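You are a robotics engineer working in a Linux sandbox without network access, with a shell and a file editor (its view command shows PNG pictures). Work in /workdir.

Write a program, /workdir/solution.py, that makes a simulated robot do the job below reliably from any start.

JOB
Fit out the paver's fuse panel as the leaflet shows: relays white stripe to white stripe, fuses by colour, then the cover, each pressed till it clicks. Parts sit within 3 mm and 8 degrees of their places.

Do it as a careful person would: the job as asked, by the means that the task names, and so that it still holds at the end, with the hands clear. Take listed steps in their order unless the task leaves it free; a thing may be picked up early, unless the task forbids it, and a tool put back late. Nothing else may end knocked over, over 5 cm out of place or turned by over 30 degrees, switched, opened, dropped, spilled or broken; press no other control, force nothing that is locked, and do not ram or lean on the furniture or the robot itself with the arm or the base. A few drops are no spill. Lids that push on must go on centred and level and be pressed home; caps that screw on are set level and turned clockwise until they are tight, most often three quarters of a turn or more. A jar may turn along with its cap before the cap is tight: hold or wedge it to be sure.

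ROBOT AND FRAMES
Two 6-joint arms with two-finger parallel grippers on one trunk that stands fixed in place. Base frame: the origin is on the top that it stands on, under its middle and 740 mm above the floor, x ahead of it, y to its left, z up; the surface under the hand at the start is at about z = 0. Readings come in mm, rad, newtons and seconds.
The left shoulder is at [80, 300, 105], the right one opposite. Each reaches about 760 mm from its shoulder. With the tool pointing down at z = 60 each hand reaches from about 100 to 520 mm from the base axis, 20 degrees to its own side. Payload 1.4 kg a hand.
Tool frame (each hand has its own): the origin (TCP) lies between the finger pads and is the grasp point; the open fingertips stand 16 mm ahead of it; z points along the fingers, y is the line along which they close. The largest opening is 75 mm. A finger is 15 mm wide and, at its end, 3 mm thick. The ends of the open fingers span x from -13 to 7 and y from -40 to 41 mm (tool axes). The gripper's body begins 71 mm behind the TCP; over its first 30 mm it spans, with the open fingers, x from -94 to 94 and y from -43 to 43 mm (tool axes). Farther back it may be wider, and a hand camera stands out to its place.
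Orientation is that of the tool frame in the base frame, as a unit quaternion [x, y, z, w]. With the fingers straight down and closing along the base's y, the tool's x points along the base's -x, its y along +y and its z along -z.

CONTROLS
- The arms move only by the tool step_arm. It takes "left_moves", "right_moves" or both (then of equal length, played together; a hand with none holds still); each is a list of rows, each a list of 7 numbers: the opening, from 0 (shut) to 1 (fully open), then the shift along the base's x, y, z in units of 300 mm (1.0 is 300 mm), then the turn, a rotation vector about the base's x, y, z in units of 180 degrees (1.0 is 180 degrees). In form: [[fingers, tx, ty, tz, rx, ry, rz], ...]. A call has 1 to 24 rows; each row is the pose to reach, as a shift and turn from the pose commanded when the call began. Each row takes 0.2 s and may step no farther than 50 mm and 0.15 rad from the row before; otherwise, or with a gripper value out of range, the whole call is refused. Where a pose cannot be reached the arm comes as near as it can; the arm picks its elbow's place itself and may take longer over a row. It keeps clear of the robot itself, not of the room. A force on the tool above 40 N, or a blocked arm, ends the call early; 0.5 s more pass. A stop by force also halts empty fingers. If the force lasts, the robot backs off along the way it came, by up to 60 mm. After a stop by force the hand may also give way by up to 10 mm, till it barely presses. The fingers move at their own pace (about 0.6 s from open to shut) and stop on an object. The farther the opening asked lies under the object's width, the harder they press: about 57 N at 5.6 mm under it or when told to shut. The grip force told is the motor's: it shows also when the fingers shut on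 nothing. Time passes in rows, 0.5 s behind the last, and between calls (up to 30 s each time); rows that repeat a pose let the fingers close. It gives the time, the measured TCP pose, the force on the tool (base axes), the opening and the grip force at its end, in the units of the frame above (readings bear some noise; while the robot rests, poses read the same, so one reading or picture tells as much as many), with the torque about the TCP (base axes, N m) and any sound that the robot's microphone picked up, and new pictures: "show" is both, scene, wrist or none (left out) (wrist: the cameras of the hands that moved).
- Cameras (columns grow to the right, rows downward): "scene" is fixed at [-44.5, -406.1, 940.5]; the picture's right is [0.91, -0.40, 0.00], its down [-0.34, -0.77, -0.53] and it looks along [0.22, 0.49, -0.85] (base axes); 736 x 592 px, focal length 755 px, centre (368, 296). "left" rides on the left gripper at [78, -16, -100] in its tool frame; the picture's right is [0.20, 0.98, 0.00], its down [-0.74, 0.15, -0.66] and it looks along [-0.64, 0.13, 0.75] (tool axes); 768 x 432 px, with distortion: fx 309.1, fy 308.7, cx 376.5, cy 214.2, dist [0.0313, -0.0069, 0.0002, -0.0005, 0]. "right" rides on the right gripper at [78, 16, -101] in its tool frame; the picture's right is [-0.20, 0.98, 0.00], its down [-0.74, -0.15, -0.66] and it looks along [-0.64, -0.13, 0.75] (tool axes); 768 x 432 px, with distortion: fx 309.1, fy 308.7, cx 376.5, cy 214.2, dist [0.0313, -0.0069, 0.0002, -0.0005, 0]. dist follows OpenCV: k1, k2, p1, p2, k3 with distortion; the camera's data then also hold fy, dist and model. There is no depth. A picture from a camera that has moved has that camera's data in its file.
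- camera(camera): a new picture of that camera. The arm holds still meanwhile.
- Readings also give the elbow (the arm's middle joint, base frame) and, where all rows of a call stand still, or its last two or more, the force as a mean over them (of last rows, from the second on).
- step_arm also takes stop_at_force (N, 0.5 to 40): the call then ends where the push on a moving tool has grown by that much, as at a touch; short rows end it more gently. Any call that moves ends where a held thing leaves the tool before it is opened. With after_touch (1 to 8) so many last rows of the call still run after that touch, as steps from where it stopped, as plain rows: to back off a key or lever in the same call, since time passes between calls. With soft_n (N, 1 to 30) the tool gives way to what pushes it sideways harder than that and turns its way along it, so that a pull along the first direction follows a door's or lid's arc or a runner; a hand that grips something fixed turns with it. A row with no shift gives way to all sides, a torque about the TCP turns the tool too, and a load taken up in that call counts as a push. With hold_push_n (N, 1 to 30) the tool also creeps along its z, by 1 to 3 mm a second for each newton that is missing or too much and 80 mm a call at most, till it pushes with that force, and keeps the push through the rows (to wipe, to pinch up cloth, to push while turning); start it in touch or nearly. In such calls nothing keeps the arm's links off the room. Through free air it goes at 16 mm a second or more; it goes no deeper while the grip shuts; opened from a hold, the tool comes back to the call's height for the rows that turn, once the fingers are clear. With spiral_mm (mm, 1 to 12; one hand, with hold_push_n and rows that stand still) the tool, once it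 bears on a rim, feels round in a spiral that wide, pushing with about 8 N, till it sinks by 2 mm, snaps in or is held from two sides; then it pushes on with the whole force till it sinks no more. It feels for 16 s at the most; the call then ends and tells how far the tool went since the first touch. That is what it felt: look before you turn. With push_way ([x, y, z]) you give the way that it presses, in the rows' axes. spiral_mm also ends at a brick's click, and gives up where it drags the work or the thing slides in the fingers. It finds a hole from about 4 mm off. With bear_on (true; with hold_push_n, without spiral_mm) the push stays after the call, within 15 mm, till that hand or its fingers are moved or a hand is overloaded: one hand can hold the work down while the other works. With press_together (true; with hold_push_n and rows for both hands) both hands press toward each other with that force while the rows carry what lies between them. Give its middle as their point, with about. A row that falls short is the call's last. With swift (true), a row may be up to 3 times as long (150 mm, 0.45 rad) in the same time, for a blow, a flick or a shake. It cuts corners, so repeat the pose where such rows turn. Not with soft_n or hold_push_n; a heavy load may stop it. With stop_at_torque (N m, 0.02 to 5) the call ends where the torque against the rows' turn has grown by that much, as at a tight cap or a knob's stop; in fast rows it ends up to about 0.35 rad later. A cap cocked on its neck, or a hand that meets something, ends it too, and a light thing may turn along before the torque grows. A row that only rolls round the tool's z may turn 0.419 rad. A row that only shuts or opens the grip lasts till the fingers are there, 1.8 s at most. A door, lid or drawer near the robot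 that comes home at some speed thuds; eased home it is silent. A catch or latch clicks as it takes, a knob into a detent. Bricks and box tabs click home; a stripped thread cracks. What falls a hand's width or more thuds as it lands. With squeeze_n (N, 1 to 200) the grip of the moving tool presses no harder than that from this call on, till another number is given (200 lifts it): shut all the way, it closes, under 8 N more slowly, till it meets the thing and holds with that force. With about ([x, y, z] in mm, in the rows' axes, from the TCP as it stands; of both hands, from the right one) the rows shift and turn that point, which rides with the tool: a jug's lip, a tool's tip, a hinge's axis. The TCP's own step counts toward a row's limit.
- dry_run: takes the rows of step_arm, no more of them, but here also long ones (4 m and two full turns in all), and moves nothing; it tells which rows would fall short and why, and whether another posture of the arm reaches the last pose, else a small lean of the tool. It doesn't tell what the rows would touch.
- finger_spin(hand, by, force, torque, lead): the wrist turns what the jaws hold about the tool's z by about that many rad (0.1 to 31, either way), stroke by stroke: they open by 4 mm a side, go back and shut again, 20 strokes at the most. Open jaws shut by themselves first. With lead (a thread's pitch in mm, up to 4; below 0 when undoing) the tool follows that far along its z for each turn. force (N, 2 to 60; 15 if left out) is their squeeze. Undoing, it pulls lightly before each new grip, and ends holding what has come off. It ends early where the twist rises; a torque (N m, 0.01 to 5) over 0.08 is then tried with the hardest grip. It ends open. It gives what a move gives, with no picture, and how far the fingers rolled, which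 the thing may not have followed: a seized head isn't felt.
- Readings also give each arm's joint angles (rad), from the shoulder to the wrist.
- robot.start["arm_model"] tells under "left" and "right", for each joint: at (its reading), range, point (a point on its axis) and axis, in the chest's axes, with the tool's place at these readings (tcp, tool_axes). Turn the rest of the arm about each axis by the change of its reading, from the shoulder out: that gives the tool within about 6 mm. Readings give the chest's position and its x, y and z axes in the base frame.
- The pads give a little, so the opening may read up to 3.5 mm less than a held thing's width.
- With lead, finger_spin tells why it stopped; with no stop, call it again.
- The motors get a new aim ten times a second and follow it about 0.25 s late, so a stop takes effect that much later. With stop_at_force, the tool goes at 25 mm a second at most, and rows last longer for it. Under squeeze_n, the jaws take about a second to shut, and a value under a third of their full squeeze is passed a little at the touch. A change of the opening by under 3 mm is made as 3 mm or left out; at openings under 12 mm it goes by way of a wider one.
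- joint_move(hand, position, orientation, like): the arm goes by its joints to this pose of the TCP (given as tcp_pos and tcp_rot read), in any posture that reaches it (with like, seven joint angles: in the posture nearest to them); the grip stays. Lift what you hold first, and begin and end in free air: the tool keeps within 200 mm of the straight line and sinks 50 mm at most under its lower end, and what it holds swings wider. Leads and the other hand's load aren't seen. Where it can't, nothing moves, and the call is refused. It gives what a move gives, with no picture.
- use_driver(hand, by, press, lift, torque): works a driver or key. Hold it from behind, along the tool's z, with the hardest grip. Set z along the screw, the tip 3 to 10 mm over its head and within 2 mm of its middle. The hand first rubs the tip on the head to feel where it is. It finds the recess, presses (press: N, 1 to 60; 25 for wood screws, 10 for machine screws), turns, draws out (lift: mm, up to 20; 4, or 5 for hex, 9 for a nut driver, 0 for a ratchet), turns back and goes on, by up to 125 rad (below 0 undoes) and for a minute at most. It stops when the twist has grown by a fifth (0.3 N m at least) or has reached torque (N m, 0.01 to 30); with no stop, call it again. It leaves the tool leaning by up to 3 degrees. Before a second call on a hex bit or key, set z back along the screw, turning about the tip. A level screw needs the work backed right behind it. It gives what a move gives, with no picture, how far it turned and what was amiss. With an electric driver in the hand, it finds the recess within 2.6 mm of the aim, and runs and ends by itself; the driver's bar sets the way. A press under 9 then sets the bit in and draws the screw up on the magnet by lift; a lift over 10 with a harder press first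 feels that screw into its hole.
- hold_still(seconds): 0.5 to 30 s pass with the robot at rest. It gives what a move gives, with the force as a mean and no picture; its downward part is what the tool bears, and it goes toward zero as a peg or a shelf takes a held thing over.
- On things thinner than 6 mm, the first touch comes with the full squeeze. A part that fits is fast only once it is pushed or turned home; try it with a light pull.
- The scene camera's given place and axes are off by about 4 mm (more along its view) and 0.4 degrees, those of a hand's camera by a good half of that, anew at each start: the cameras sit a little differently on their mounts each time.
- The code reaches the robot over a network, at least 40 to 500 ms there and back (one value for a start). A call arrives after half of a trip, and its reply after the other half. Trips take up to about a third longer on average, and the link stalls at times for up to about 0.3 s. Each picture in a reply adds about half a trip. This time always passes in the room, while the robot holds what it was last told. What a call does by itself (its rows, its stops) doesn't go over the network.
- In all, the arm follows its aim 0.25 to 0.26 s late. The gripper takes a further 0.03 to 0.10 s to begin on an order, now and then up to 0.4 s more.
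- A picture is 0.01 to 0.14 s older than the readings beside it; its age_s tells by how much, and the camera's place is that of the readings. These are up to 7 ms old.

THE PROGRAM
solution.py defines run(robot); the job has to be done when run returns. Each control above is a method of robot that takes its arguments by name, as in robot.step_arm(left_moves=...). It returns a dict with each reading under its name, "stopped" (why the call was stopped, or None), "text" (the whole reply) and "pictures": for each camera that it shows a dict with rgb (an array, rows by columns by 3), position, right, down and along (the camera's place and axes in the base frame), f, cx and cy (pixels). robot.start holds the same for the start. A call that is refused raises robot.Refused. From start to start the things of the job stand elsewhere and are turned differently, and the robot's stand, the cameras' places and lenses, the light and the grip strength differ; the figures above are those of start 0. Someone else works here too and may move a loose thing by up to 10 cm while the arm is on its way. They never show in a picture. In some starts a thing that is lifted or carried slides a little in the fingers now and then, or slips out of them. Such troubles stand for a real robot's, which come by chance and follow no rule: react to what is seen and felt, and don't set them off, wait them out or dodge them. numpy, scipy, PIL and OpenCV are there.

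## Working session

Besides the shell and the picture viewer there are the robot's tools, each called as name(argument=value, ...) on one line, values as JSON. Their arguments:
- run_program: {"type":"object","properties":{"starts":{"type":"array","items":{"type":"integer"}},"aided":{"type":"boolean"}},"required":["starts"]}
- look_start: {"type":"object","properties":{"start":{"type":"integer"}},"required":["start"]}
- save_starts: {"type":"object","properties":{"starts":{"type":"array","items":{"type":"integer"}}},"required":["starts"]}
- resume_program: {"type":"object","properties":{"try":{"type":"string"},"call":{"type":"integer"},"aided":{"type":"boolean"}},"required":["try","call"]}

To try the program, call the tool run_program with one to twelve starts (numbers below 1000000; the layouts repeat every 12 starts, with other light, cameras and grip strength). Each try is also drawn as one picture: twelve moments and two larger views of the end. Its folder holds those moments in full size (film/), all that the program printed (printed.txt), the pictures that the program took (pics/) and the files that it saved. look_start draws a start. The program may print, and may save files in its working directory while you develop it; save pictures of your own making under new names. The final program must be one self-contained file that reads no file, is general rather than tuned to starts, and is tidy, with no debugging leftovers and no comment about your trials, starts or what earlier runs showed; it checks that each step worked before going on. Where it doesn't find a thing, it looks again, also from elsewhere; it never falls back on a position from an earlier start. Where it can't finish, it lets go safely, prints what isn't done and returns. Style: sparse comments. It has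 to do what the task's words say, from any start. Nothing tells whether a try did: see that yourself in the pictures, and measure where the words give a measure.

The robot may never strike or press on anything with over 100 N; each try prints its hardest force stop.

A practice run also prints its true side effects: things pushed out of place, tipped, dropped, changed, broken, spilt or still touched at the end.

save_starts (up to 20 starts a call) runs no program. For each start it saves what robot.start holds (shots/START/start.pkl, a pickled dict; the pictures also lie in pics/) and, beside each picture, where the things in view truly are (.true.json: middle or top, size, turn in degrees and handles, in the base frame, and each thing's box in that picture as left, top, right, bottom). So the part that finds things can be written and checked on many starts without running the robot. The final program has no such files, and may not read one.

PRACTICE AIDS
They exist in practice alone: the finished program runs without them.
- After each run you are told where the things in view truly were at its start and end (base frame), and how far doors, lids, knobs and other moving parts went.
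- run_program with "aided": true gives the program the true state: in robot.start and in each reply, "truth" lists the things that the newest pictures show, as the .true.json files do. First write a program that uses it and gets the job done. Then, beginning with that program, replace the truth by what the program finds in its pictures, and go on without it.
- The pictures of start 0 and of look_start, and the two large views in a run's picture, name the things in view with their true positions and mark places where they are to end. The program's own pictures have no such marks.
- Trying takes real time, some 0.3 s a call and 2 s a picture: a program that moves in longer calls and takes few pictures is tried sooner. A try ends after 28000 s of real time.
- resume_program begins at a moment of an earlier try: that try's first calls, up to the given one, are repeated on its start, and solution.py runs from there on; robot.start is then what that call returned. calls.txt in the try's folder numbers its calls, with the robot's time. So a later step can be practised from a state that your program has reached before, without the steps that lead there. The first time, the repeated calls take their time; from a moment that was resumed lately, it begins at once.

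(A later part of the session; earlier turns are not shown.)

```bash
cd /workdir; cat src/g_bench.py src/h_find.py
```

```text
# ---------------------------------------------------------------- looking round

TABLE = box(ORIGIN, (-3000, -3000, -500), (3000, 3000, 0))
PANEL = [box(ORIGIN, (-55, -165, -9), (55, 165, 10)), box(ORIGIN, (-29.5, -126.5, 0), (29.5, 126.5, 28)),
         box(ORIGIN, (-26, -122.5, 0), (26, 122.5, BLOCK_TOP)), box(ORIGIN, (-7, -144, 0), (7, 144, 31))]
BACK_OF_BENCH = [box(ORIGIN, (275, -1500, 0), (1500, 1500, 215)), box(ORIGIN, (412, -1500, 0), (1500, 1500, 1500))]
CLUTTER = box(ORIGIN, (-3000, -3000, 0), (3000, 3000, 45))
LEAFLET_ROOM = box(shift(55) @ frame(ry(25)), (0, -420, -50), (300, 260, 310))


class Bench:
    """What is known of the work place, and the ways to learn more."""

    def __init__(self, robot):
        self.robot = robot
        self.arms = [Arm(robot, 'left'), Arm(robot, 'right')]
        self.stand = np.eye(4)
        self.fixtures, self.unseen = [], [LEAFLET_ROOM]
        self.parts, self.views = [], []
        self.rng = np.random.default_rng(1)

    def part_boxes(self, without=None):
        return [box(part.pose, part.shape.foot, part.shape.hi + .3)
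                for part in self.parts if part is not without and part.pose is not None]

    def boxes(self, without=None):
        fixed = [TABLE, *PANEL, *BACK_OF_BENCH, *self.fixtures, *self.unseen]
        return fixed + robot_boxes(self.stand) + robot_bounds(self.stand) + self.part_boxes(without)

    def other(self, arm):
        return self.arms[arm is self.arms[0]]

    def room(self, arm):
        lost = [box(shift(*part.near[:2]), (-110, -110, 0), (110, 110, 100)) for part in self.parts
                if part.shape is COVER and part.pose is None and part.held is None and part.near is not None]
        return Room([*self.boxes(), CLUTTER, *lost, *arm_boxes(self.other(arm))])

    def go(self, arm, q, margin, **options):
        if arm.lost:
            arm.reset()
        for share in (1, 3, .3):
            path = route(arm, q, self.room(arm), share * margin)
            with contextlib.suppress(Barred):
                if path:
                    return arm.send(arm.lead(path), wary=True, **options)
        raise Barred('there is no clear way')

    def park(self, arm):
        if np.abs(arm.q - arm.home).max() > 5:
            self.go(arm, arm.home, 15., hold=0)

    def travel(self, arm, q, margin=15., **options):
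        if q is None:
            raise Trouble('out of reach')
        self.park(self.other(arm))
        try:
            self.go(arm, q, margin, **options)
        except Barred:
            self.park(arm)
            self.go(arm, q, margin, **options)

    def look(self, arm):
        """Takes a picture, and lets the panel in it improve the arm's calibration."""
        view = arm.view()
        view.screens = arm_boxes(self.other(arm))
        F = arm.predict(view.q)[1]
        F = F[:3] + np.cross(F[3:].T, -view.pose[:3, 3]).T
        reach = 2.5 * np.sqrt(np.trace(F @ arm.doubt @ F.T))
        held = [box(arm.pose() @ arm.part.held, arm.part.shape.foot, arm.part.shape.hi, 2.)] if arm.part else []
        fitted = Room([TABLE, *held, *self.part_boxes()])
        usable = view.sees(view.project(MARKS[:, :3])) & ~fitted.hides(view.pose[:3, 3], MARKS[:, :3])
        if reach > 25:
            panel = find_panel(view, self.stand)
            if panel is not None:
                view.pose, reach, usable = inv(panel) @ view.pose, 8., np.ones(len(MARKS), bool)
        sighting = sight_panel(view, usable, reach) if reach <= 25 and usable.sum() >= 8 else None
        if sighting is not None:
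            say('sight', arm.name, 'reach', reach, gap(sighting[0] @ inv(arm.eye()), arm.pose(view.q)) * [1, 1, 1, 57, 57, 57])
            sighted, info = sighting
            weight = np.linalg.solve(np.eye(6) + info * np.repeat([.3, .0012], 3) ** 2, info)
            arm.sightings.append((view.q, sighted, weight))
            arm.calibrate()
        view.pose = arm.predict(view.q)[0]
        note(pose=view.pose, q=view.q)
        return view

    def locate_panel(self):
        """Draws both hands in and finds the panel, which is the frame for all that follows."""
        views = [View(self.robot.start['pictures']['scene'])]
        for arm in self.arms:
            views.append(arm.view())
            arm.reset()
            arm.opening = 0.
        for turn in (0, -30, -55, -10):
            for arm in self.arms:
                arm.send(arm.lead([arm.posture(turn, 200, 205, 12)]), hold=2)
            for attempt in range(2):
                panel = next((T for T in (find_panel(view, self.stand) for view in views) if T is not None), None)
                if panel is not None:
                    self.stand = self.arms[0].stand = self.arms[1].stand = inv(panel)
                    return self.choose_homes()
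                views = [arm.view() for arm in self.arms] if attempt == 0 else []
        raise Trouble('the panel is nowhere to be seen')

    def choose_homes(self):
        room = Room(self.boxes())
        for arm in self.arms:
            homes = [arm.posture(65, out, height, 17) for out, height in ((290, 220), (240, 270), (190, 280))]
            homes = np.clip(homes, arm.limits[:, 0] + 3, arm.limits[:, 1] - 3)
            arm.home = max(homes, key=lambda q: min(room.gaps(arm, q, 40).min(), 40))

    def lookouts(self, arm, count, targets, distance, margin):
        """Safe joint angles that put one of the targets in the clear part of the hand's picture."""
        room, found = self.room(arm), []
        for _ in range(60 * count):
            target = targets[self.rng.integers(len(targets))]
            swing = heading(target - apply(arm.base(), (60, 300 * arm.side, 0)))
            yaw, pitch, roll, right, down, far = self.rng.uniform(
                (-115, -25, -25, -.6, -.5, distance[0]), (115, 35, 25, .6, -.25, distance[1]))
            seen_at = apply(arm.eye(), far * unit(np.array([right, down, 1])))
            q = arm.solve(tool(target, swing + yaw, pitch, roll) @ shift(*-seen_at), 6.)
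            if q is not None and room.gaps(arm, q, 40).min() > margin:
                found.append(q)
                if len(found) == count:
                    break
        return found

    def cells(self):
        """Places on the table within reach of a hand."""
        cells = grid(np.arange(-500, 200, 25), np.arange(-600, 601, 25), 12).reshape(-1, 3)
        x, y, _ = apply(inv(self.stand), cells).T
        inside = (x > -40) & (np.abs(y) < 520) & (np.hypot(x - 60, np.abs(y) - 300) < 620)
        return cells[inside & (Room(robot_boxes(self.stand)).distances(cells).min(0) > 0)]

    def coverage(self, arm, qs, cells):
        """How well each cell shows from each set of joint angles."""
        view = arm.blinkered(self.robot.start['pictures'][arm.name], 0, 12)
        screens = Room(PANEL[:3] + robot_boxes(self.stand) + arm_boxes(self.other(arm)))
        for q in qs:
            view.pose = arm.pose(q) @ arm.eye()
            rays = view.pose[:3, 3] - cells
            shown = view.sees(view.project(cells)) & ~screens.hides(view.pose[:3, 3], cells)
            yield shown * np.minimum(1, (350 / norm(rays, axis=1)) ** 2 * (unit(rays)[:, 2] / .7) ** 2)

    def explore(self, arm, cells, need):
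        """Takes pictures till the arm is calibrated and the cells on its side have been seen."""
        self.park(self.other(arm))
        own = apply(inv(self.stand), cells)[:, 1] * arm.side > -40
        qs = self.lookouts(arm, 120, cells[own], (240, 380), 30) if own.any() else []
        if len(arm.sightings) < 9:
            qs += self.lookouts(arm, 80, MARKS[:18, :3], (200, 330), 30)
        shown = list(self.coverage(arm, qs, np.vstack([MARKS[:, :3], cells])))
        noise = np.diag(np.repeat([.5, .002], 3) ** 2)

        def gain(k):
            marks, table = shown[k][:len(MARKS)], shown[k][len(MARKS):]
            value = 15 * np.minimum(table, need)[own].sum() / max(own.sum(), 1)
            if len(arm.sightings) < 9 and (marks > .6).sum() >= 16:
                F = arm.predict(qs[k])[1]
                value += 1 + .3 * np.linalg.slogdet(np.linalg.solve(noise, F @ arm.doubt @ F.T + noise))[1]
                value += marks.sum() * (not arm.sightings)
            return value

        for _ in range(min(24, len(qs))):
            gains = np.array([gain(k) for k in range(len(qs))])
            if gains.max() < .45:
                break
            k = int(np.argmax(gains * (1 - norm(np.array(qs) - arm.q, axis=1) / 500)))
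            q, table = qs.pop(k), shown.pop(k)[len(MARKS):]
            with contextlib.suppress(Trouble):
                self.travel(arm, q, 25, hold=3, show='wrist')
                self.views.append(self.look(arm))
                need -= np.minimum(table, need)

    def survey(self):
        cells = self.cells()
        need = np.full(len(cells), 2.)
        for arm in self.arms[::-1]:
            self.explore(arm, cells, need)
            if len(arm.sightings) < 5:
                raise Trouble('the panel shows too badly to calibrate the arms on')
        say('views', len(self.views), 'uncovered', int((need > 1).sum()), 'of', len(cells))
        true = np.array([arm.pose(arm.start)[:3, 3] for arm in self.arms])
        read = np.array([chain(arm.start, arm.side)[0][:3, 3] for arm in self.arms])
        R = rz(heading(true[0] - true[1]) - heading(read[0] - read[1]))
        self.stand = frame(R, (true.mean(0) - R @ read.mean(0)) * (1, 1, 0))
        for view in self.views:
            view.pose = view.arm.predict(view.q)[0]

    def close_up(self, point, distance):
        """Adds a picture of a point, from another side than the other views."""
        best, screens = [], Room(PANEL[:3] + robot_boxes(self.stand))
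        for arm in self.arms:
            for q in self.lookouts(arm, 40, [point], (distance, distance + 90), 18):
                eye = (arm.pose(q) @ arm.eye())[:3, 3]
                if not screens.hides(eye, point[None] + 4 * UP)[0]:
                    novelty = min([60.] + [angle(eye - point, view.pose[:3, 3] - point) for view in self.views])
                    busy = np.abs(self.other(arm).q - self.other(arm).home).max() > 5
                    value = (novelty - norm(eye - point) / 4 - abs(angle(eye - point, UP) - 30) / 1.5
                             - norm(q - arm.q) / 12 - 20 * busy)
                    best.append((value, arm, q))
        if not best:
            raise Trouble('no place to look from')
        _, arm, q = max(best, key=first)
        self.travel(arm, q, hold=3, show='wrist')
        self.views.append(self.look(arm))


# ---------------------------------------------------------------- finding things

CHART_X, CHART_Y = np.arange(-520., 270., 4.), np.arange(-640., 640., 4.)
LEVELS = (4., 14., 26., 40.)


class Finder(Bench):
    """Finds the rack, the leaflet and the parts in the pictures."""

    def screens(self, view):
        return Room(PANEL[:3] + self.fixtures + robot_boxes(self.stand) + view.screens)

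    def clarity(self, view, points):
        """How well each point shows in a view; zero where it is hidden."""
        eye = view.pose[:3, 3]
        shown = ((points - eye) @ view.pose[:3, 2] > 40) & view.sees(view.project(points))
        shown[shown] = ~self.screens(view).hides(eye, points[shown])
        return shown * (250 / norm(eye - points, axis=1)) ** 2 * np.maximum(unit(eye - points)[:, 2], 0)

    def witnesses(self, points, count):
        """The views that show some points best, from different sides."""
        sights, chosen = [view.pose[:3, 3] - points.mean(0) for view in self.views], []
        values = np.array([self.clarity(view, points) for view in self.views])
        values = values.mean(1) * (values > 0).mean(1)
        while len(chosen) < count and values.max() > .02:
            k = int(values.argmax())
            chosen.append(self.views[k])
            values *= [min(1., angle(sight, sights[k]) / 25) ** 2 for sight in sights]
        return chosen

    def chart(self, paints, levels):
        """Per paint and level, a map of how well the views agree that the paint is there."""
        cells = np.array([grid(CHART_X, CHART_Y, z) for z in levels])
        total, maps = np.full(cells.shape[:3], .03), {paint: np.zeros(cells.shape[:3]) for paint in paints}
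        for view in self.views:
            pixels, masks = view.project(cells), paint_masks(view)
            weight = view.sees(pixels) * 1.
            weight[weight > 0] = np.sqrt(self.clarity(view, cells[weight > 0]))
            total += weight
            for paint in paints:
                maps[paint] += weight * view.sample(pixels, masks[paint]().astype(np.float32))
        return {paint: (maps[paint] / total).astype(np.float32) for paint in paints}

    def find_bar(self, shape, colour, patches):
        """The merit and pose of a long thing on the table, from the (paint, weight, half width, from, to) on it."""
        top, yaws = -shape.lo[2], range(0, 180, 6)
        maps = self.chart({patch[0] for patch in patches}, [top])
        offsets, cells = grid(*[np.arange(-160., 161., 4.)] * 2, 0), grid(CHART_X, CHART_Y, top)
        match = np.zeros((len(yaws), *cells.shape[:2]))
        for layer, yaw in zip(match, yaws):
            x, y, _ = np.abs(np.moveaxis(offsets @ rz(yaw), -1, 0))
            for paint, weight, half, near, far in patches:
                kernel = ((x < half) & (y >= near) & (y < far)).astype(np.float32)
                layer += weight * cv2.filter2D(maps[paint][0], -1, kernel / kernel.sum())
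        match[:, apply(inv(self.stand), cells)[..., 0] < -30] = -1
        best = (.3, None)
        for _ in range(6):
            k, i, j = np.unravel_index(match.argmax(), match.shape)
            match[:, norm(cells - cells[i, j], axis=2) < 50] = -1
            pose = frame(rz(yaws[k]), cells[i, j])
            views = self.witnesses(apply(pose, corners(shape.lo, shape.hi) * (1, 1, 0)), 5)
            if views and best[0] < .55:
                evidence = [Evidence(view, shape, colour, apply(pose, shape.middle), 30) for view in views]
                fits = [refine(evidence, pose @ shift(0, y), (4, 4, 0, 0, 0, 2), (3., 1.5, .5)) for y in (-12, 0, 12)]
                pose = max(fits, key=second)[0]
                say('bar', colour, pose[:3, 3], heading(pose[:, 0]), np.array(quality(evidence, pose)), len(views))
                best = max(best, (quality(evidence, pose)[0] * (1 - .25 * (len(views) == 1)), pose), key=first)
        return best

    def find_askew(self, near):
        """The same for a cover that has fallen onto something, from the two labels on its top."""
        levels, labels, best = np.arange(30., 115., 7.), [], (0., None)
        for z, layer in zip(levels, self.chart({'yellow'}, levels)['yellow']):
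            layer = cv2.blur(layer, (9, 9))
            i, j = np.nonzero((layer > .35) & (layer == cv2.dilate(layer, np.ones((15, 15)))))
            labels += [point for point in np.c_[CHART_X[i], CHART_Y[j], np.full(len(i), z)] if norm(point - near) < 260]
        seeds = np.array([frame(rz(heading(a - b) - 90) @ rx(90 - angle(a - b, UP)) @ ry(roll), (a + b) / 2)
                          for a, b in itertools.combinations(labels, 2) if abs(norm(a - b) - 2 * LABEL_Y) < 12
                          for roll in range(-45, 46, 15)])
        views = self.witnesses(near + corners((-60, -60, 65), (60, 60, 65)), 5)
        if len(seeds) and len(views) > 1:
            evidence = [Evidence(view, COVER, 'dark', near + 30 * UP, 150) for view in views]
            for seed in best_seeds(evidence, seeds, 4, 4.):
                pose, _ = refine(evidence, seed, (3, 3, 3, 1.5, 6, 1.5), (3., 1.5, .7, .4), seed[:3, :3])
                say('askew', pose[:3, 3], pose[:3, 2], np.array(quality(evidence, pose)), len(views), len(seeds))
                if apart(COVER, pose, nearest_rest(COVER, pose)) > 4:
                    best = max(best, (.95 * quality(evidence, pose)[0], pose), key=first)
        return best

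    def find_fixtures(self):
        """Puts the true leaflet and rack in the place of the room that was kept free for them."""
        seeds = np.array([frame(rz(yaw), (x, y, 0)) @ frame(ry(-60))
                          for x in range(50, 230, 15) for y in range(-300, 300, 20) for yaw in range(-35, 36, 7)])
        board = grid(np.arange(100, 201, 50), np.arange(-300, 201, 100), 60).reshape(-1, 3)
        evidence = [Evidence(view, LEAFLET, 'pale', board.mean(0), 300) for view in self.witnesses(board, 6)]
        if evidence:
            pose = max((refine(evidence, seed, (8, 12, 0, 0, 0, 4), (8., 4., 2., 1.))
                        for seed in best_seeds(evidence, seeds, 3, 10.)), key=second)[0]
            say('leaflet', pose[:3, 3], heading(pose[:, 0]), np.array(quality(evidence, pose)))
            if quality(evidence, pose)[0] > .2:
                self.fixtures.append(box(pose, (0, -214, -160), (308, 214, 0), 3.))
                self.fixtures.append(box(pose @ frame(ry(60)), (0, -214, 0), (200, 214, 6), 3.))
                self.unseen.pop()
        _, pose = self.find_bar(RACK, 'pale', [('pale', 2, 20, 0, 118), ('pale', -2, 40, 0, 150)])
        if pose is not None:
            self.fixtures += [box(pose, RACK.lo, RACK.hi), box(pose, (-21, -138, -18), (21, 138, -13)),
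                              box(pose, (-6, -133, -18), (6, 133, -8))]

    def judge(self, part, point):
        """Fits a part near a point; gives its merit and its pose."""
        views = self.witnesses(point + corners((-10, -10, 2), (10, 10, 8)), 4)
        if not views:
            return 0., ORIGIN
        evidence = [Evidence(view, part.shape, part.colour, point) for view in views]
        pose = fit_loose(evidence, point)
        outline, filled, _ = quality(evidence, pose)
        say('  fit', part.name, apply(pose, part.shape.middle), pose[:3, 2], len(views), float(outline), float(filled))
        odd = apart(part.shape, pose, nearest_rest(part.shape, pose)) > 1
        return outline * min(1., filled / .6) * (1 - .15 * odd) * (1 - .25 * (len(views) == 1)), pose

    def candidates(self, part, maps, taken):
        """Points where the views agree on a part's colour, the likeliest first."""
        size, power = (3, 1) if part.shape is FUSE else (5, 4 if part.colour == 'grey' else 2)
        likely = np.array([(cv2.blur(level, (size,) * 2) - 1.2 * cv2.blur(level, (3 * size + 6,) * 2)) * (1 - z / 120)
                           for level, z in zip(maps[part.colour] ** power, LEVELS)])
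        if part.shape is RELAY:
            likely *= .3 + .7 * ramp(cv2.dilate(cv2.blur(maps['brass'][1], (2, 2)), np.ones((13, 13))), .05, .3)
        k, i, j = np.nonzero(likely > .04)
        points = np.c_[CHART_X[i], CHART_Y[j], np.array(LEVELS)[k]]
        values = likely[k, i, j] * ramp(taken.distances(points).min(0), -4, 3 if part.shape is FUSE else 12)
        if part.near is not None:
            values *= 1 + 4 * ramp(norm((points - part.near)[:, :2], axis=1), 120, 30)
        while values.max(initial=0) > .04:
            point = points[values.argmax()]
            say('  try', part.name, point, float(values.max()))
            values[norm((points - point)[:, :2], axis=1) < 22] = 0
            yield point

    def find_small(self, parts):
        maps, fits = self.chart({'brass'} | {part.colour for part in parts}, LEVELS), {}
        for part in parts:
            shape, best = part.shape, (.33, None)
            others = PANEL + robot_boxes(self.stand) + self.part_boxes()
            taken = Room(others + self.fixtures)
            solids = Room([TABLE, *others, *((T, half, 0.) for T, half, _ in self.fixtures)])
            for point in itertools.islice(self.candidates(part, maps, taken), 24):
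                key = (part.name, *point)
                merit, pose = fits[key] = fits.get(key) or self.judge(part, point)
                floats = solids.distances(apply(pose, shape.hull)).min() > 6
                if solids.distances(apply(pose, shape.middle)[None]).min() > .6 * shape.half.min():
                    best = max(best, (merit * (1 - .3 * floats), pose), key=first)
                if best[0] > .5:
                    break
            part.place(best[1])

    def find(self, parts):
        for part in parts:
            if part.shape is COVER:
                fits = [self.find_bar(COVER, 'dark', [('yellow', 1, 20, 82, 112), ('dark', .5, 26, 0, 76)])]
                fits += [] if part.near is None else [self.find_askew(part.near)]
                part.pose = max(fits, key=first)[1]
        small = [part for part in parts if part.shape is not COVER]
        if small:
            self.find_small(sorted(small, key=lambda part: part.shape is RELAY))
```

```bash
cd /workdir; cat src/i_plan.py
```

```text
# ---------------------------------------------------------------- planning
# A part goes to its place through grips; between two grips it is set down where the next one is easy.

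PAD = np.array([-1., 0., 10.])
FINGERTIPS = np.array([-1.5, 0., 16.])
PINCH = np.array([-2., 0., 11.7])
BULK = np.array([(-94., 0., -71., 0.), (0., 0., -63., 0.), (78., 0., -100., 22.)])
HOVER = 45.
STAGE_COST = 1.5
DRAG, DRAG_COST = 55., 2.2
GRIP_POINTS = {FUSE: [(0, 0, -3), (0, 0, -11), (0, 0, -18)], RELAY: [(0, 0, -9), (0, 0, -14)],
               COVER: [(0, 0, -14), (0, 45, -14), (0, -45, -14)]}
LEAN_LIMIT = {FUSE: 36., RELAY: 22., COVER: 10.}
USUAL_STAGES = {FUSE: 1, RELAY: 2, COVER: 1}
PIVOT_LEAN = 14.
PIVOT_GAP = 6.

Grip = collections.namedtuple('Grip', 'cost tool held span')
Step = collections.namedtuple('Step', 'cost kind arm tool goal', defaults=(None,) * 4)
NO_WAY = Step(np.inf)


def span(shape, held):
    """The width of a held part between the fingers."""
    return (shape.hi - shape.foot)[np.abs(held[1, :3]).argmax()]


def lean(held):
    """How far a held part's pins point from along the fingers towards the camera."""
    return heading(-held[[2, 0], 2])


def grip_on(shape, pose, axis, way, pitch, point, skew=0., roll=0.):
    """The grip that closes along one of a part's axes on one of its points; its tool pose is in the part's frame."""
    closing = way * pose[:3, axis]
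    T = frame(rz(heading(closing) - 90 + skew) @ rx(roll * (90 - angle(closing, UP)))) @ tool((0, 0, 0), 0, pitch)
    T = shift(*apply(pose, point)) @ T @ shift(*-PAD)
    T[2, 3] += max(0., .8 - apply(T, corners((-9, -24, 16), (6, 24, 16)))[:, 2].min())
    held = inv(T) @ pose
    R = rotation(np.cross(way * held[:3, axis], (0, 1, 0))) @ held[:3, :3]
    cost = (abs(pitch) / (40 if shape is FUSE else 150) + angle(way * pose[:3, axis], T[:3, 1]) / 15
            + (0, shape is FUSE, 2)[axis] + min(norm(np.subtract(point, GRIP_POINTS[shape][0])) / 40, .4))
    held = frame(R, apply(held, point) * (1, 0, 1) - R @ point)
    if (Room([box(held, shape.foot, shape.hi)]).distances(BULK[:, :3]) - BULK[:, 3]).min() < 6:
        cost = np.inf
    return Grip(cost, inv(pose) @ T, held, span(shape, held))


def shallowness(shape, pose, T, width):
    """The cost of catching a flat fuse by its upper rim only, or aslant, which makes it roll over in the fingers."""
    if shape is not FUSE or abs(pose[2, 1]) < .35:
        return 0.
    tips = apply(inv(pose) @ T, grid((-8, 5), (-width / 2, width / 2), 16))
    aslant = ramp(abs(pose[2, 1]), .992, .975) * (abs(T[:3, 1] @ pose[:3, 0]) > .7)
    return 2.5 * ramp((-np.sign(pose[2, 1]) * tips[..., 1]).max(0).min(), 2.5, -1.5) + 1.7 * aslant


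def closing_axes(shape, pose):
    return [axis for axis in range(3) if abs(pose[2, axis]) < .6 and (shape.hi - shape.foot)[axis] < 65]


def plain_grips(shape, pose):
    for axis, way, pitch in itertools.product(closing_axes(shape, pose), (1, -1), (0, 15, -15, 30, -30, 45, -40)):
        for point in GRIP_POINTS[shape] if axis < 2 else [(0, 0, shape.bottom / 2)]:
            yield grip_on(shape, pose, axis, way, pitch, point)


def odd_grips(shape, pose, rng):
    """A random choice of grips, for a part in a tight spot."""
    for axis, way, _ in itertools.product(closing_axes(shape, pose), (1, -1), range(150)):
        point = shape.middle + np.maximum(shape.half - 3.7, 0) * rng.uniform(-1, 1, 3) * (.6, .6, 1)
        point[axis] = (shape.hi + shape.foot)[axis] / 2
        yield grip_on(shape, pose, axis, way, rng.uniform(-42, 45), point, rng.normal(0, 7), rng.uniform())


def pivot_point(held):
    """Where a fuse turns between the pads, and how far that is from its tips."""
    depth = apply(inv(held), (.5, 0, 12.5))[2]
    return apply(held, (0, 0, depth)), depth - FUSE.bottom


def pivot_path(held, y):
    """Tool poses that stand a fuse up by its tips against the far side of the block."""
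    point, length = pivot_point(held)
    pitch, path = np.clip(lean(held) - 42, 0, 55), []
    for s in np.linspace(0, 1, 19):
        tips, tilt = np.array([29.7 - 2 * s, y, 23 + 4.5 * s]), (lean(held) - pitch) * ramp(s, .6, 0)
        path.append(tool(tips + length * ry(tilt) @ UP, 0, pitch * ramp(s, 1, .25)) @ shift(*-point))
    return path


def pivoted(held):
    """The fuse creeps outward as it swings, so that its head all but stays in place."""
    point = (held[:3, 3] + PINCH) / 2
    return shift(*point) @ frame(ry(PIVOT_LEAN - lean(held))) @ shift(*-point) @ held


class Plan:
    """Finds the next step of the easiest way to bring one part to its place."""

    def __init__(self, bench, part):
        self.arms, self.part, self.shape = bench.arms, part, part.shape
        self.rooms = {arm: Room(bench.boxes(part) + arm_boxes(other, other.home, 65.)[:1])
                      for arm, other in zip(self.arms, self.arms[::-1])}
        self.rng = np.random.default_rng(len(part.failures))
        spots = grid(np.arange(-290, 71, 30), np.arange(-440, 441, 30), 6).reshape(-1, 3)
        self.clutter = Room(bench.boxes(part)[1:])
        self.spots = spots[self.clutter.distances(spots).min(0) > 42]
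        self.memory = {}

    def strain(self, arm, T, width, hover=HOVER):
        """How awkward a pose of the tool is; infinite where it cannot be taken."""
        q = arm.solve(T)
        above = None if q is None else arm.solve(raised(T, hover))
        if above is None:
            return np.inf
        gaps = self.rooms[arm].gaps(arm, q, width)
        own = min(gaps[-1], arm.leeway(above, width))
        bulk = (apply(T, BULK[:, :3])[:, 2] - BULK[:, 3]).min()
        if min(gaps.min(), own - 3, bulk - 4) < .3:
            return np.inf
        ends = min(np.minimum(a - arm.limits[:, 0], arm.limits[:, 1] - a).min() for a in (q, above))
        failures = sum(norm(gap(T, F) * (1, 1, 1, 60, 60, 60)) < 14 for who, F in self.part.failures if who is arm)
        return (1.2 * ramp(gaps[1:-1].min(), 9, 0) ** 2 + 2.5 * ramp(own, 24, 3) ** 2 + ramp(bulk, 14, 4)
                + .6 * ramp(ends, 12, 3) + .8 * ramp(q[2], 60, 28) + abs(q[4] - 90) / 250 + 1.2 * failures)

    def reach(self, arm, pose, grip):
        """The cost of taking a grip, with the tool's pose and the opening for it."""
        best, leaning = (np.inf, None, None), self.shape is FUSE and .35 < abs(pose[2, 1]) < .85
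        away, rises = (np.sign(pose[2, 1]) * pose[:3, 1], (0., 3., 5., 7.)) if leaning else (UP, (0., 1.5, 3.2))
        if grip.cost < np.inf and arm.solve(pose @ grip.tool) is not None:
            for rise, spare in itertools.product(rises, (17., 10., 5.)):
                T, width = shift(*rise * away) @ pose @ grip.tool, min(grip.span + spare, 75.)
                toll = rise / 6 + (17 - spare) / 25 + shallowness(self.shape, pose, T, grip.span)
                if toll < best[0]:
                    best = min(best, (toll + self.strain(arm, T, width), T, width), key=first)
        return best

    def insertion(self, arm, held):
        best = NO_WAY
        for seat in self.part.seats:
            T = seat @ inv(held)
            slant = angle(T[:3, 2], -UP) / LEAN_LIMIT[self.shape]
            if slant < 1 and norm(apply(inv(held), PAD)[:2]) < 20:
                cost = self.strain(arm, T, span(self.shape, held) + 7) + .8 * ramp(slant, .6, 1)
                best = min(best, Step(cost, 'insert', arm, T, seat), key=first)
        return best

    def pivot(self, arm, held):
        best = NO_WAY
        if self.shape is FUSE and abs(held[1, 0]) > .9 and 30 < lean(held) < 125 and pivot_point(held)[1] > 25:
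            for y in range(-100, 101, 25):
                path = pivot_path(held, y)
                start = shift(PIVOT_GAP) @ path[0]
                cost = max(self.strain(arm, start, 29), *(self.strain(arm, T, 29, 0) for T in path[6::6]))
                cost += abs(y - self.part.seats[0][1, 3]) / 2000 + ramp(lean(held), 95, 125)
                best = min(best, Step(cost, 'pivot', arm, start, y), key=first)
            best = best._replace(cost=best.cost + .3 + self.insertion(arm, pivoted(held)).cost)
        return best

    def regrips(self, rest, stages):
        """The grips that lead on from a resting part, the most promising first."""
        key = (rest.round(2).tobytes(), stages)
        if key not in self.memory:
            grips = [grip for grip in plain_grips(self.shape, resting(self.shape, rest, 0, 0)) if grip.cost < 1]
            options = [(grip.cost + self.from_hand(arm, grip.held, stages).cost, arm, grip)
                       for grip in grips for arm in self.arms]
            self.memory[key] = sorted((o for o in options if o[0] < np.inf), key=first)[:8]
        return self.memory[key]

    def staging(self, arm, held, stages, choice):
        rests = [R for R in RESTS[self.shape] if angle((R @ held[:3, :3].T)[:, 2], -UP) < 56
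                 and abs((R @ held[:3, :3].T)[2, 1]) < .2 and self.regrips(R, stages - 1)]
        best, found = NO_WAY, 0
        for _ in range(200 * choice if rests and len(self.spots) else 0):
            rest, spot = rests[self.rng.integers(len(rests))], self.spots[self.rng.integers(len(self.spots))]
            pose = resting(self.shape, rz(self.rng.uniform(0, 360)) @ rest, *spot[:2])
            T = raised(pose @ inv(held), 2)
            cost = STAGE_COST + norm(spot) / 900 + self.strain(arm, T, min(span(self.shape, held) + 16, 75))
            if cost == np.inf or self.clutter.distances(apply(pose, self.shape.hull)).min() < 14:
                continue
            onward = np.inf
            for later, taker, grip in self.regrips(rest, stages - 1):
                if later < onward:
                    onward = min(onward, later + self.strain(taker, pose @ grip.tool, min(grip.span + 20, 75)))
            found += onward < np.inf
            best = min(best, Step(cost + onward, 'set_down', arm, T, pose), key=first)
            if found == choice:
                break
        return best

    def from_hand(self, arm, held, stages, choice=4):
        key = (arm.name, (held.round(2) + 0.).tobytes(), stages, choice)
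        if key not in self.memory:
            if stages == 0:
                steps = [self.insertion(arm, held), self.pivot(arm, held)]
            else:
                steps = [self.from_hand(arm, held, stages - 1, choice)]
                if steps[0].cost > STAGE_COST * stages + .5:
                    steps.append(self.staging(arm, held, stages, choice))
            self.memory[key] = min(steps, key=first)
        return self.memory[key]

    def anywhere(self, arm):
        """Puts a held part on the table, whatever may be done with it next."""
        best, shape, held = NO_WAY, self.shape, self.part.held
        ends = np.vstack([apply(held, shape.hull), corners((-9, -30, 16), (6, 30, 16))])
        for _ in range(300 if len(self.spots) else 0):
            T = tool(self.spots[self.rng.integers(len(self.spots))], *self.rng.uniform((0, -40), (360, 45)))
            T = raised(T, 1.5 - apply(T, ends)[:, 2].min())
            pose = T @ held
            if self.clutter.distances(apply(pose, shape.hull)).min() > 14:
                tumble = apart(shape, pose, nearest_rest(shape, pose))
                cost = self.strain(arm, T, min(arm.width + 16, 75)) + tumble / 10 + norm(T[:2, 3]) / 900
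                best = min(best, Step(cost, 'set_down', arm, T, pose), key=first)
        return best

    def takings(self, pose, grips):
        options = []
        for grip, arm in itertools.product(grips, self.arms):
            cost, T, width = self.reach(arm, pose, grip)
            if cost < np.inf:
                held = shift(*(inv(T) @ pose @ grip.tool)[:3, 3] * (1, 0, 1)) @ grip.held
                options.append((grip.cost + cost, arm, grip._replace(tool=inv(pose) @ T, held=held), width))
        return sorted(options, key=first)

    def outlets(self, pose):
        """The ways along which a part can slide over the table, with the cost of gripping it there."""
        hull, middle, found = apply(pose, self.shape.hull), apply(pose, self.shape.middle), []
        for way in (rz(yaw) @ (DRAG, 0, 0) for yaw in range(0, 360, 15)):
            room = [self.clutter.distances(hull + share * way).min() for share in np.linspace(0, 1, 8)]
            if min(room) > min(room[0] - 1, 5) and norm(middle + way) < max(norm(middle) + 10, 250):
                moved = shift(*way) @ pose
                found += [(option[0], way) for option in self.takings(moved, plain_grips(self.shape, moved))[:1]]
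        return sorted(found, key=first)

    def drag_by(self, arm, pose, outlets, limit):
        """One round of random search for a touch on top of a part, and for the outlet to draw it to."""
        shape, best, kept = self.shape, Step(limit), None
        top = apply(pose, shape.hull)[:, 2].max()
        for k in range(1400):
            draw = self.rng.uniform(-1, 1, 6) if k < 1200 or kept is None else self.rng.normal(kept, .08)
            x, y, _ = apply(pose, shape.middle + .4 * shape.half * np.clip(draw[:3], -1, 1))
            lowest = FINGERTIPS + (6.5 * np.sign(draw[4]), 0, 0)
            T = tool((x, y, top), *draw[3:] * (180, 45, 35)) @ shift(*-lowest)
            cost = self.strain(arm, T, 0) + (angle(T[:3, 2], -UP) / 36) ** 2
            for later, way in itertools.takewhile(lambda outlet: cost + outlet[0] < best.cost, outlets):
                if all(self.strain(arm, shift(*share * way) @ T, 0) < cost + 1.5 for share in (1, .6, .3)):
                    best, kept = Step(cost + later, 'drag', arm, T, (inv(pose) @ T, way)), draw
        return best

    def dragging(self, pose, limit):
        """Shut fingertips on top of a part that is hard to grip where it lies, to draw it into the open."""
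        heights, best = apply(pose, self.shape.hull)[:, 2], NO_WAY
        lies = self.shape is not COVER and heights.min() < 3 and heights.max() < (24 if self.shape is FUSE else 32)
        outlets = self.outlets(pose) if lies else []
        for arm in self.arms * 6 if outlets and outlets[0][0] < limit else ():
            step = self.drag_by(arm, pose, outlets, limit)
            best = min(best, step if step.kind else NO_WAY, key=first)
            if best.cost < outlets[0][0] + .3:
                break
        return best

    def shoving(self, pose):
        """Shut fingertips beside a part that is of no use as it lies, to push it over or into the open."""
        hull, middle, best = apply(pose, self.shape.hull), apply(pose, self.shape.middle), NO_WAY
        height = max(apply(pose, corners(self.shape.lo, self.shape.hi))[:, 2].max() - 3, 8)
        for arm in self.arms * 600:
            course, yaw, pitch = self.rng.uniform((0, 0, -25), (360, 360, 25))
            way = rz(course)[:, 0]
            back = ((middle - hull) @ way).max() + 22
            T = tool((*(middle - back * way)[:2], height), yaw, pitch) @ shift(*-FINGERTIPS)
            cost = (3 * ramp(self.clutter.distances(hull + 28 * way).min(), 15, -5) + abs(pitch) / 50
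                    + 6 * (1 - abs(way @ pose[:3, 1])) * (self.shape is FUSE))
            way = way * (back + 12)
            if cost < best.cost:
                cost += max(self.strain(arm, shift(*share * way) @ raised(T, -5), 0) for share in (0, .3, .6, 1))
                best = min(best, Step(cost, 'drag', arm, T, (inv(pose) @ T, way)), key=first)
        return best

    def from_table(self, pose):
        options = self.takings(pose, plain_grips(self.shape, pose))
        if not options or options[0][0] > 2:
            options = sorted(options + self.takings(pose, odd_grips(self.shape, pose, self.rng))[:12], key=first)
        easiest = options[0][0] if options else np.inf
        in_vain = sum(norm(point - self.part.middle()) < 12 for point in self.part.dragged_from)
        toll = DRAG_COST * (1 + in_vain)
        if easiest > toll:
            step = self.shoving(pose) if in_vain % 2 else NO_WAY
            step = step if step.kind else self.dragging(pose, easiest - toll)
            if step.kind:
                return step
        best = NO_WAY
        for stages in range(4):
            if stages <= USUAL_STAGES[self.shape] or best is NO_WAY:
                for cost, arm, grip, width in options[:60]:
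                    if cost + STAGE_COST * stages + .5 * (stages > 0) < best.cost:
                        cost += self.from_hand(arm, grip.held, stages).cost
                        best = min(best, Step(cost, 'take', arm, pose @ grip.tool, (grip, width)), key=first)
        return best

    def next_step(self, arm):
        """The next step for the part, which `arm` holds if it is given."""
        if arm is None:
            pose, low = self.part.pose, self.part.middle()[2] < 20
            step = NO_WAY if self.shape is FUSE and low and abs(pose[2, 1]) < .5 else self.from_table(pose)
            planted = pose[2, 2] > .9 and not low
            return step if step.kind or planted or self.shape is COVER else self.shoving(pose)
        for stages in (USUAL_STAGES[self.shape], 3):
            step = self.from_hand(arm, self.part.held, stages, 25)
            if step.kind:
                return step
        return self.anywhere(arm)
```

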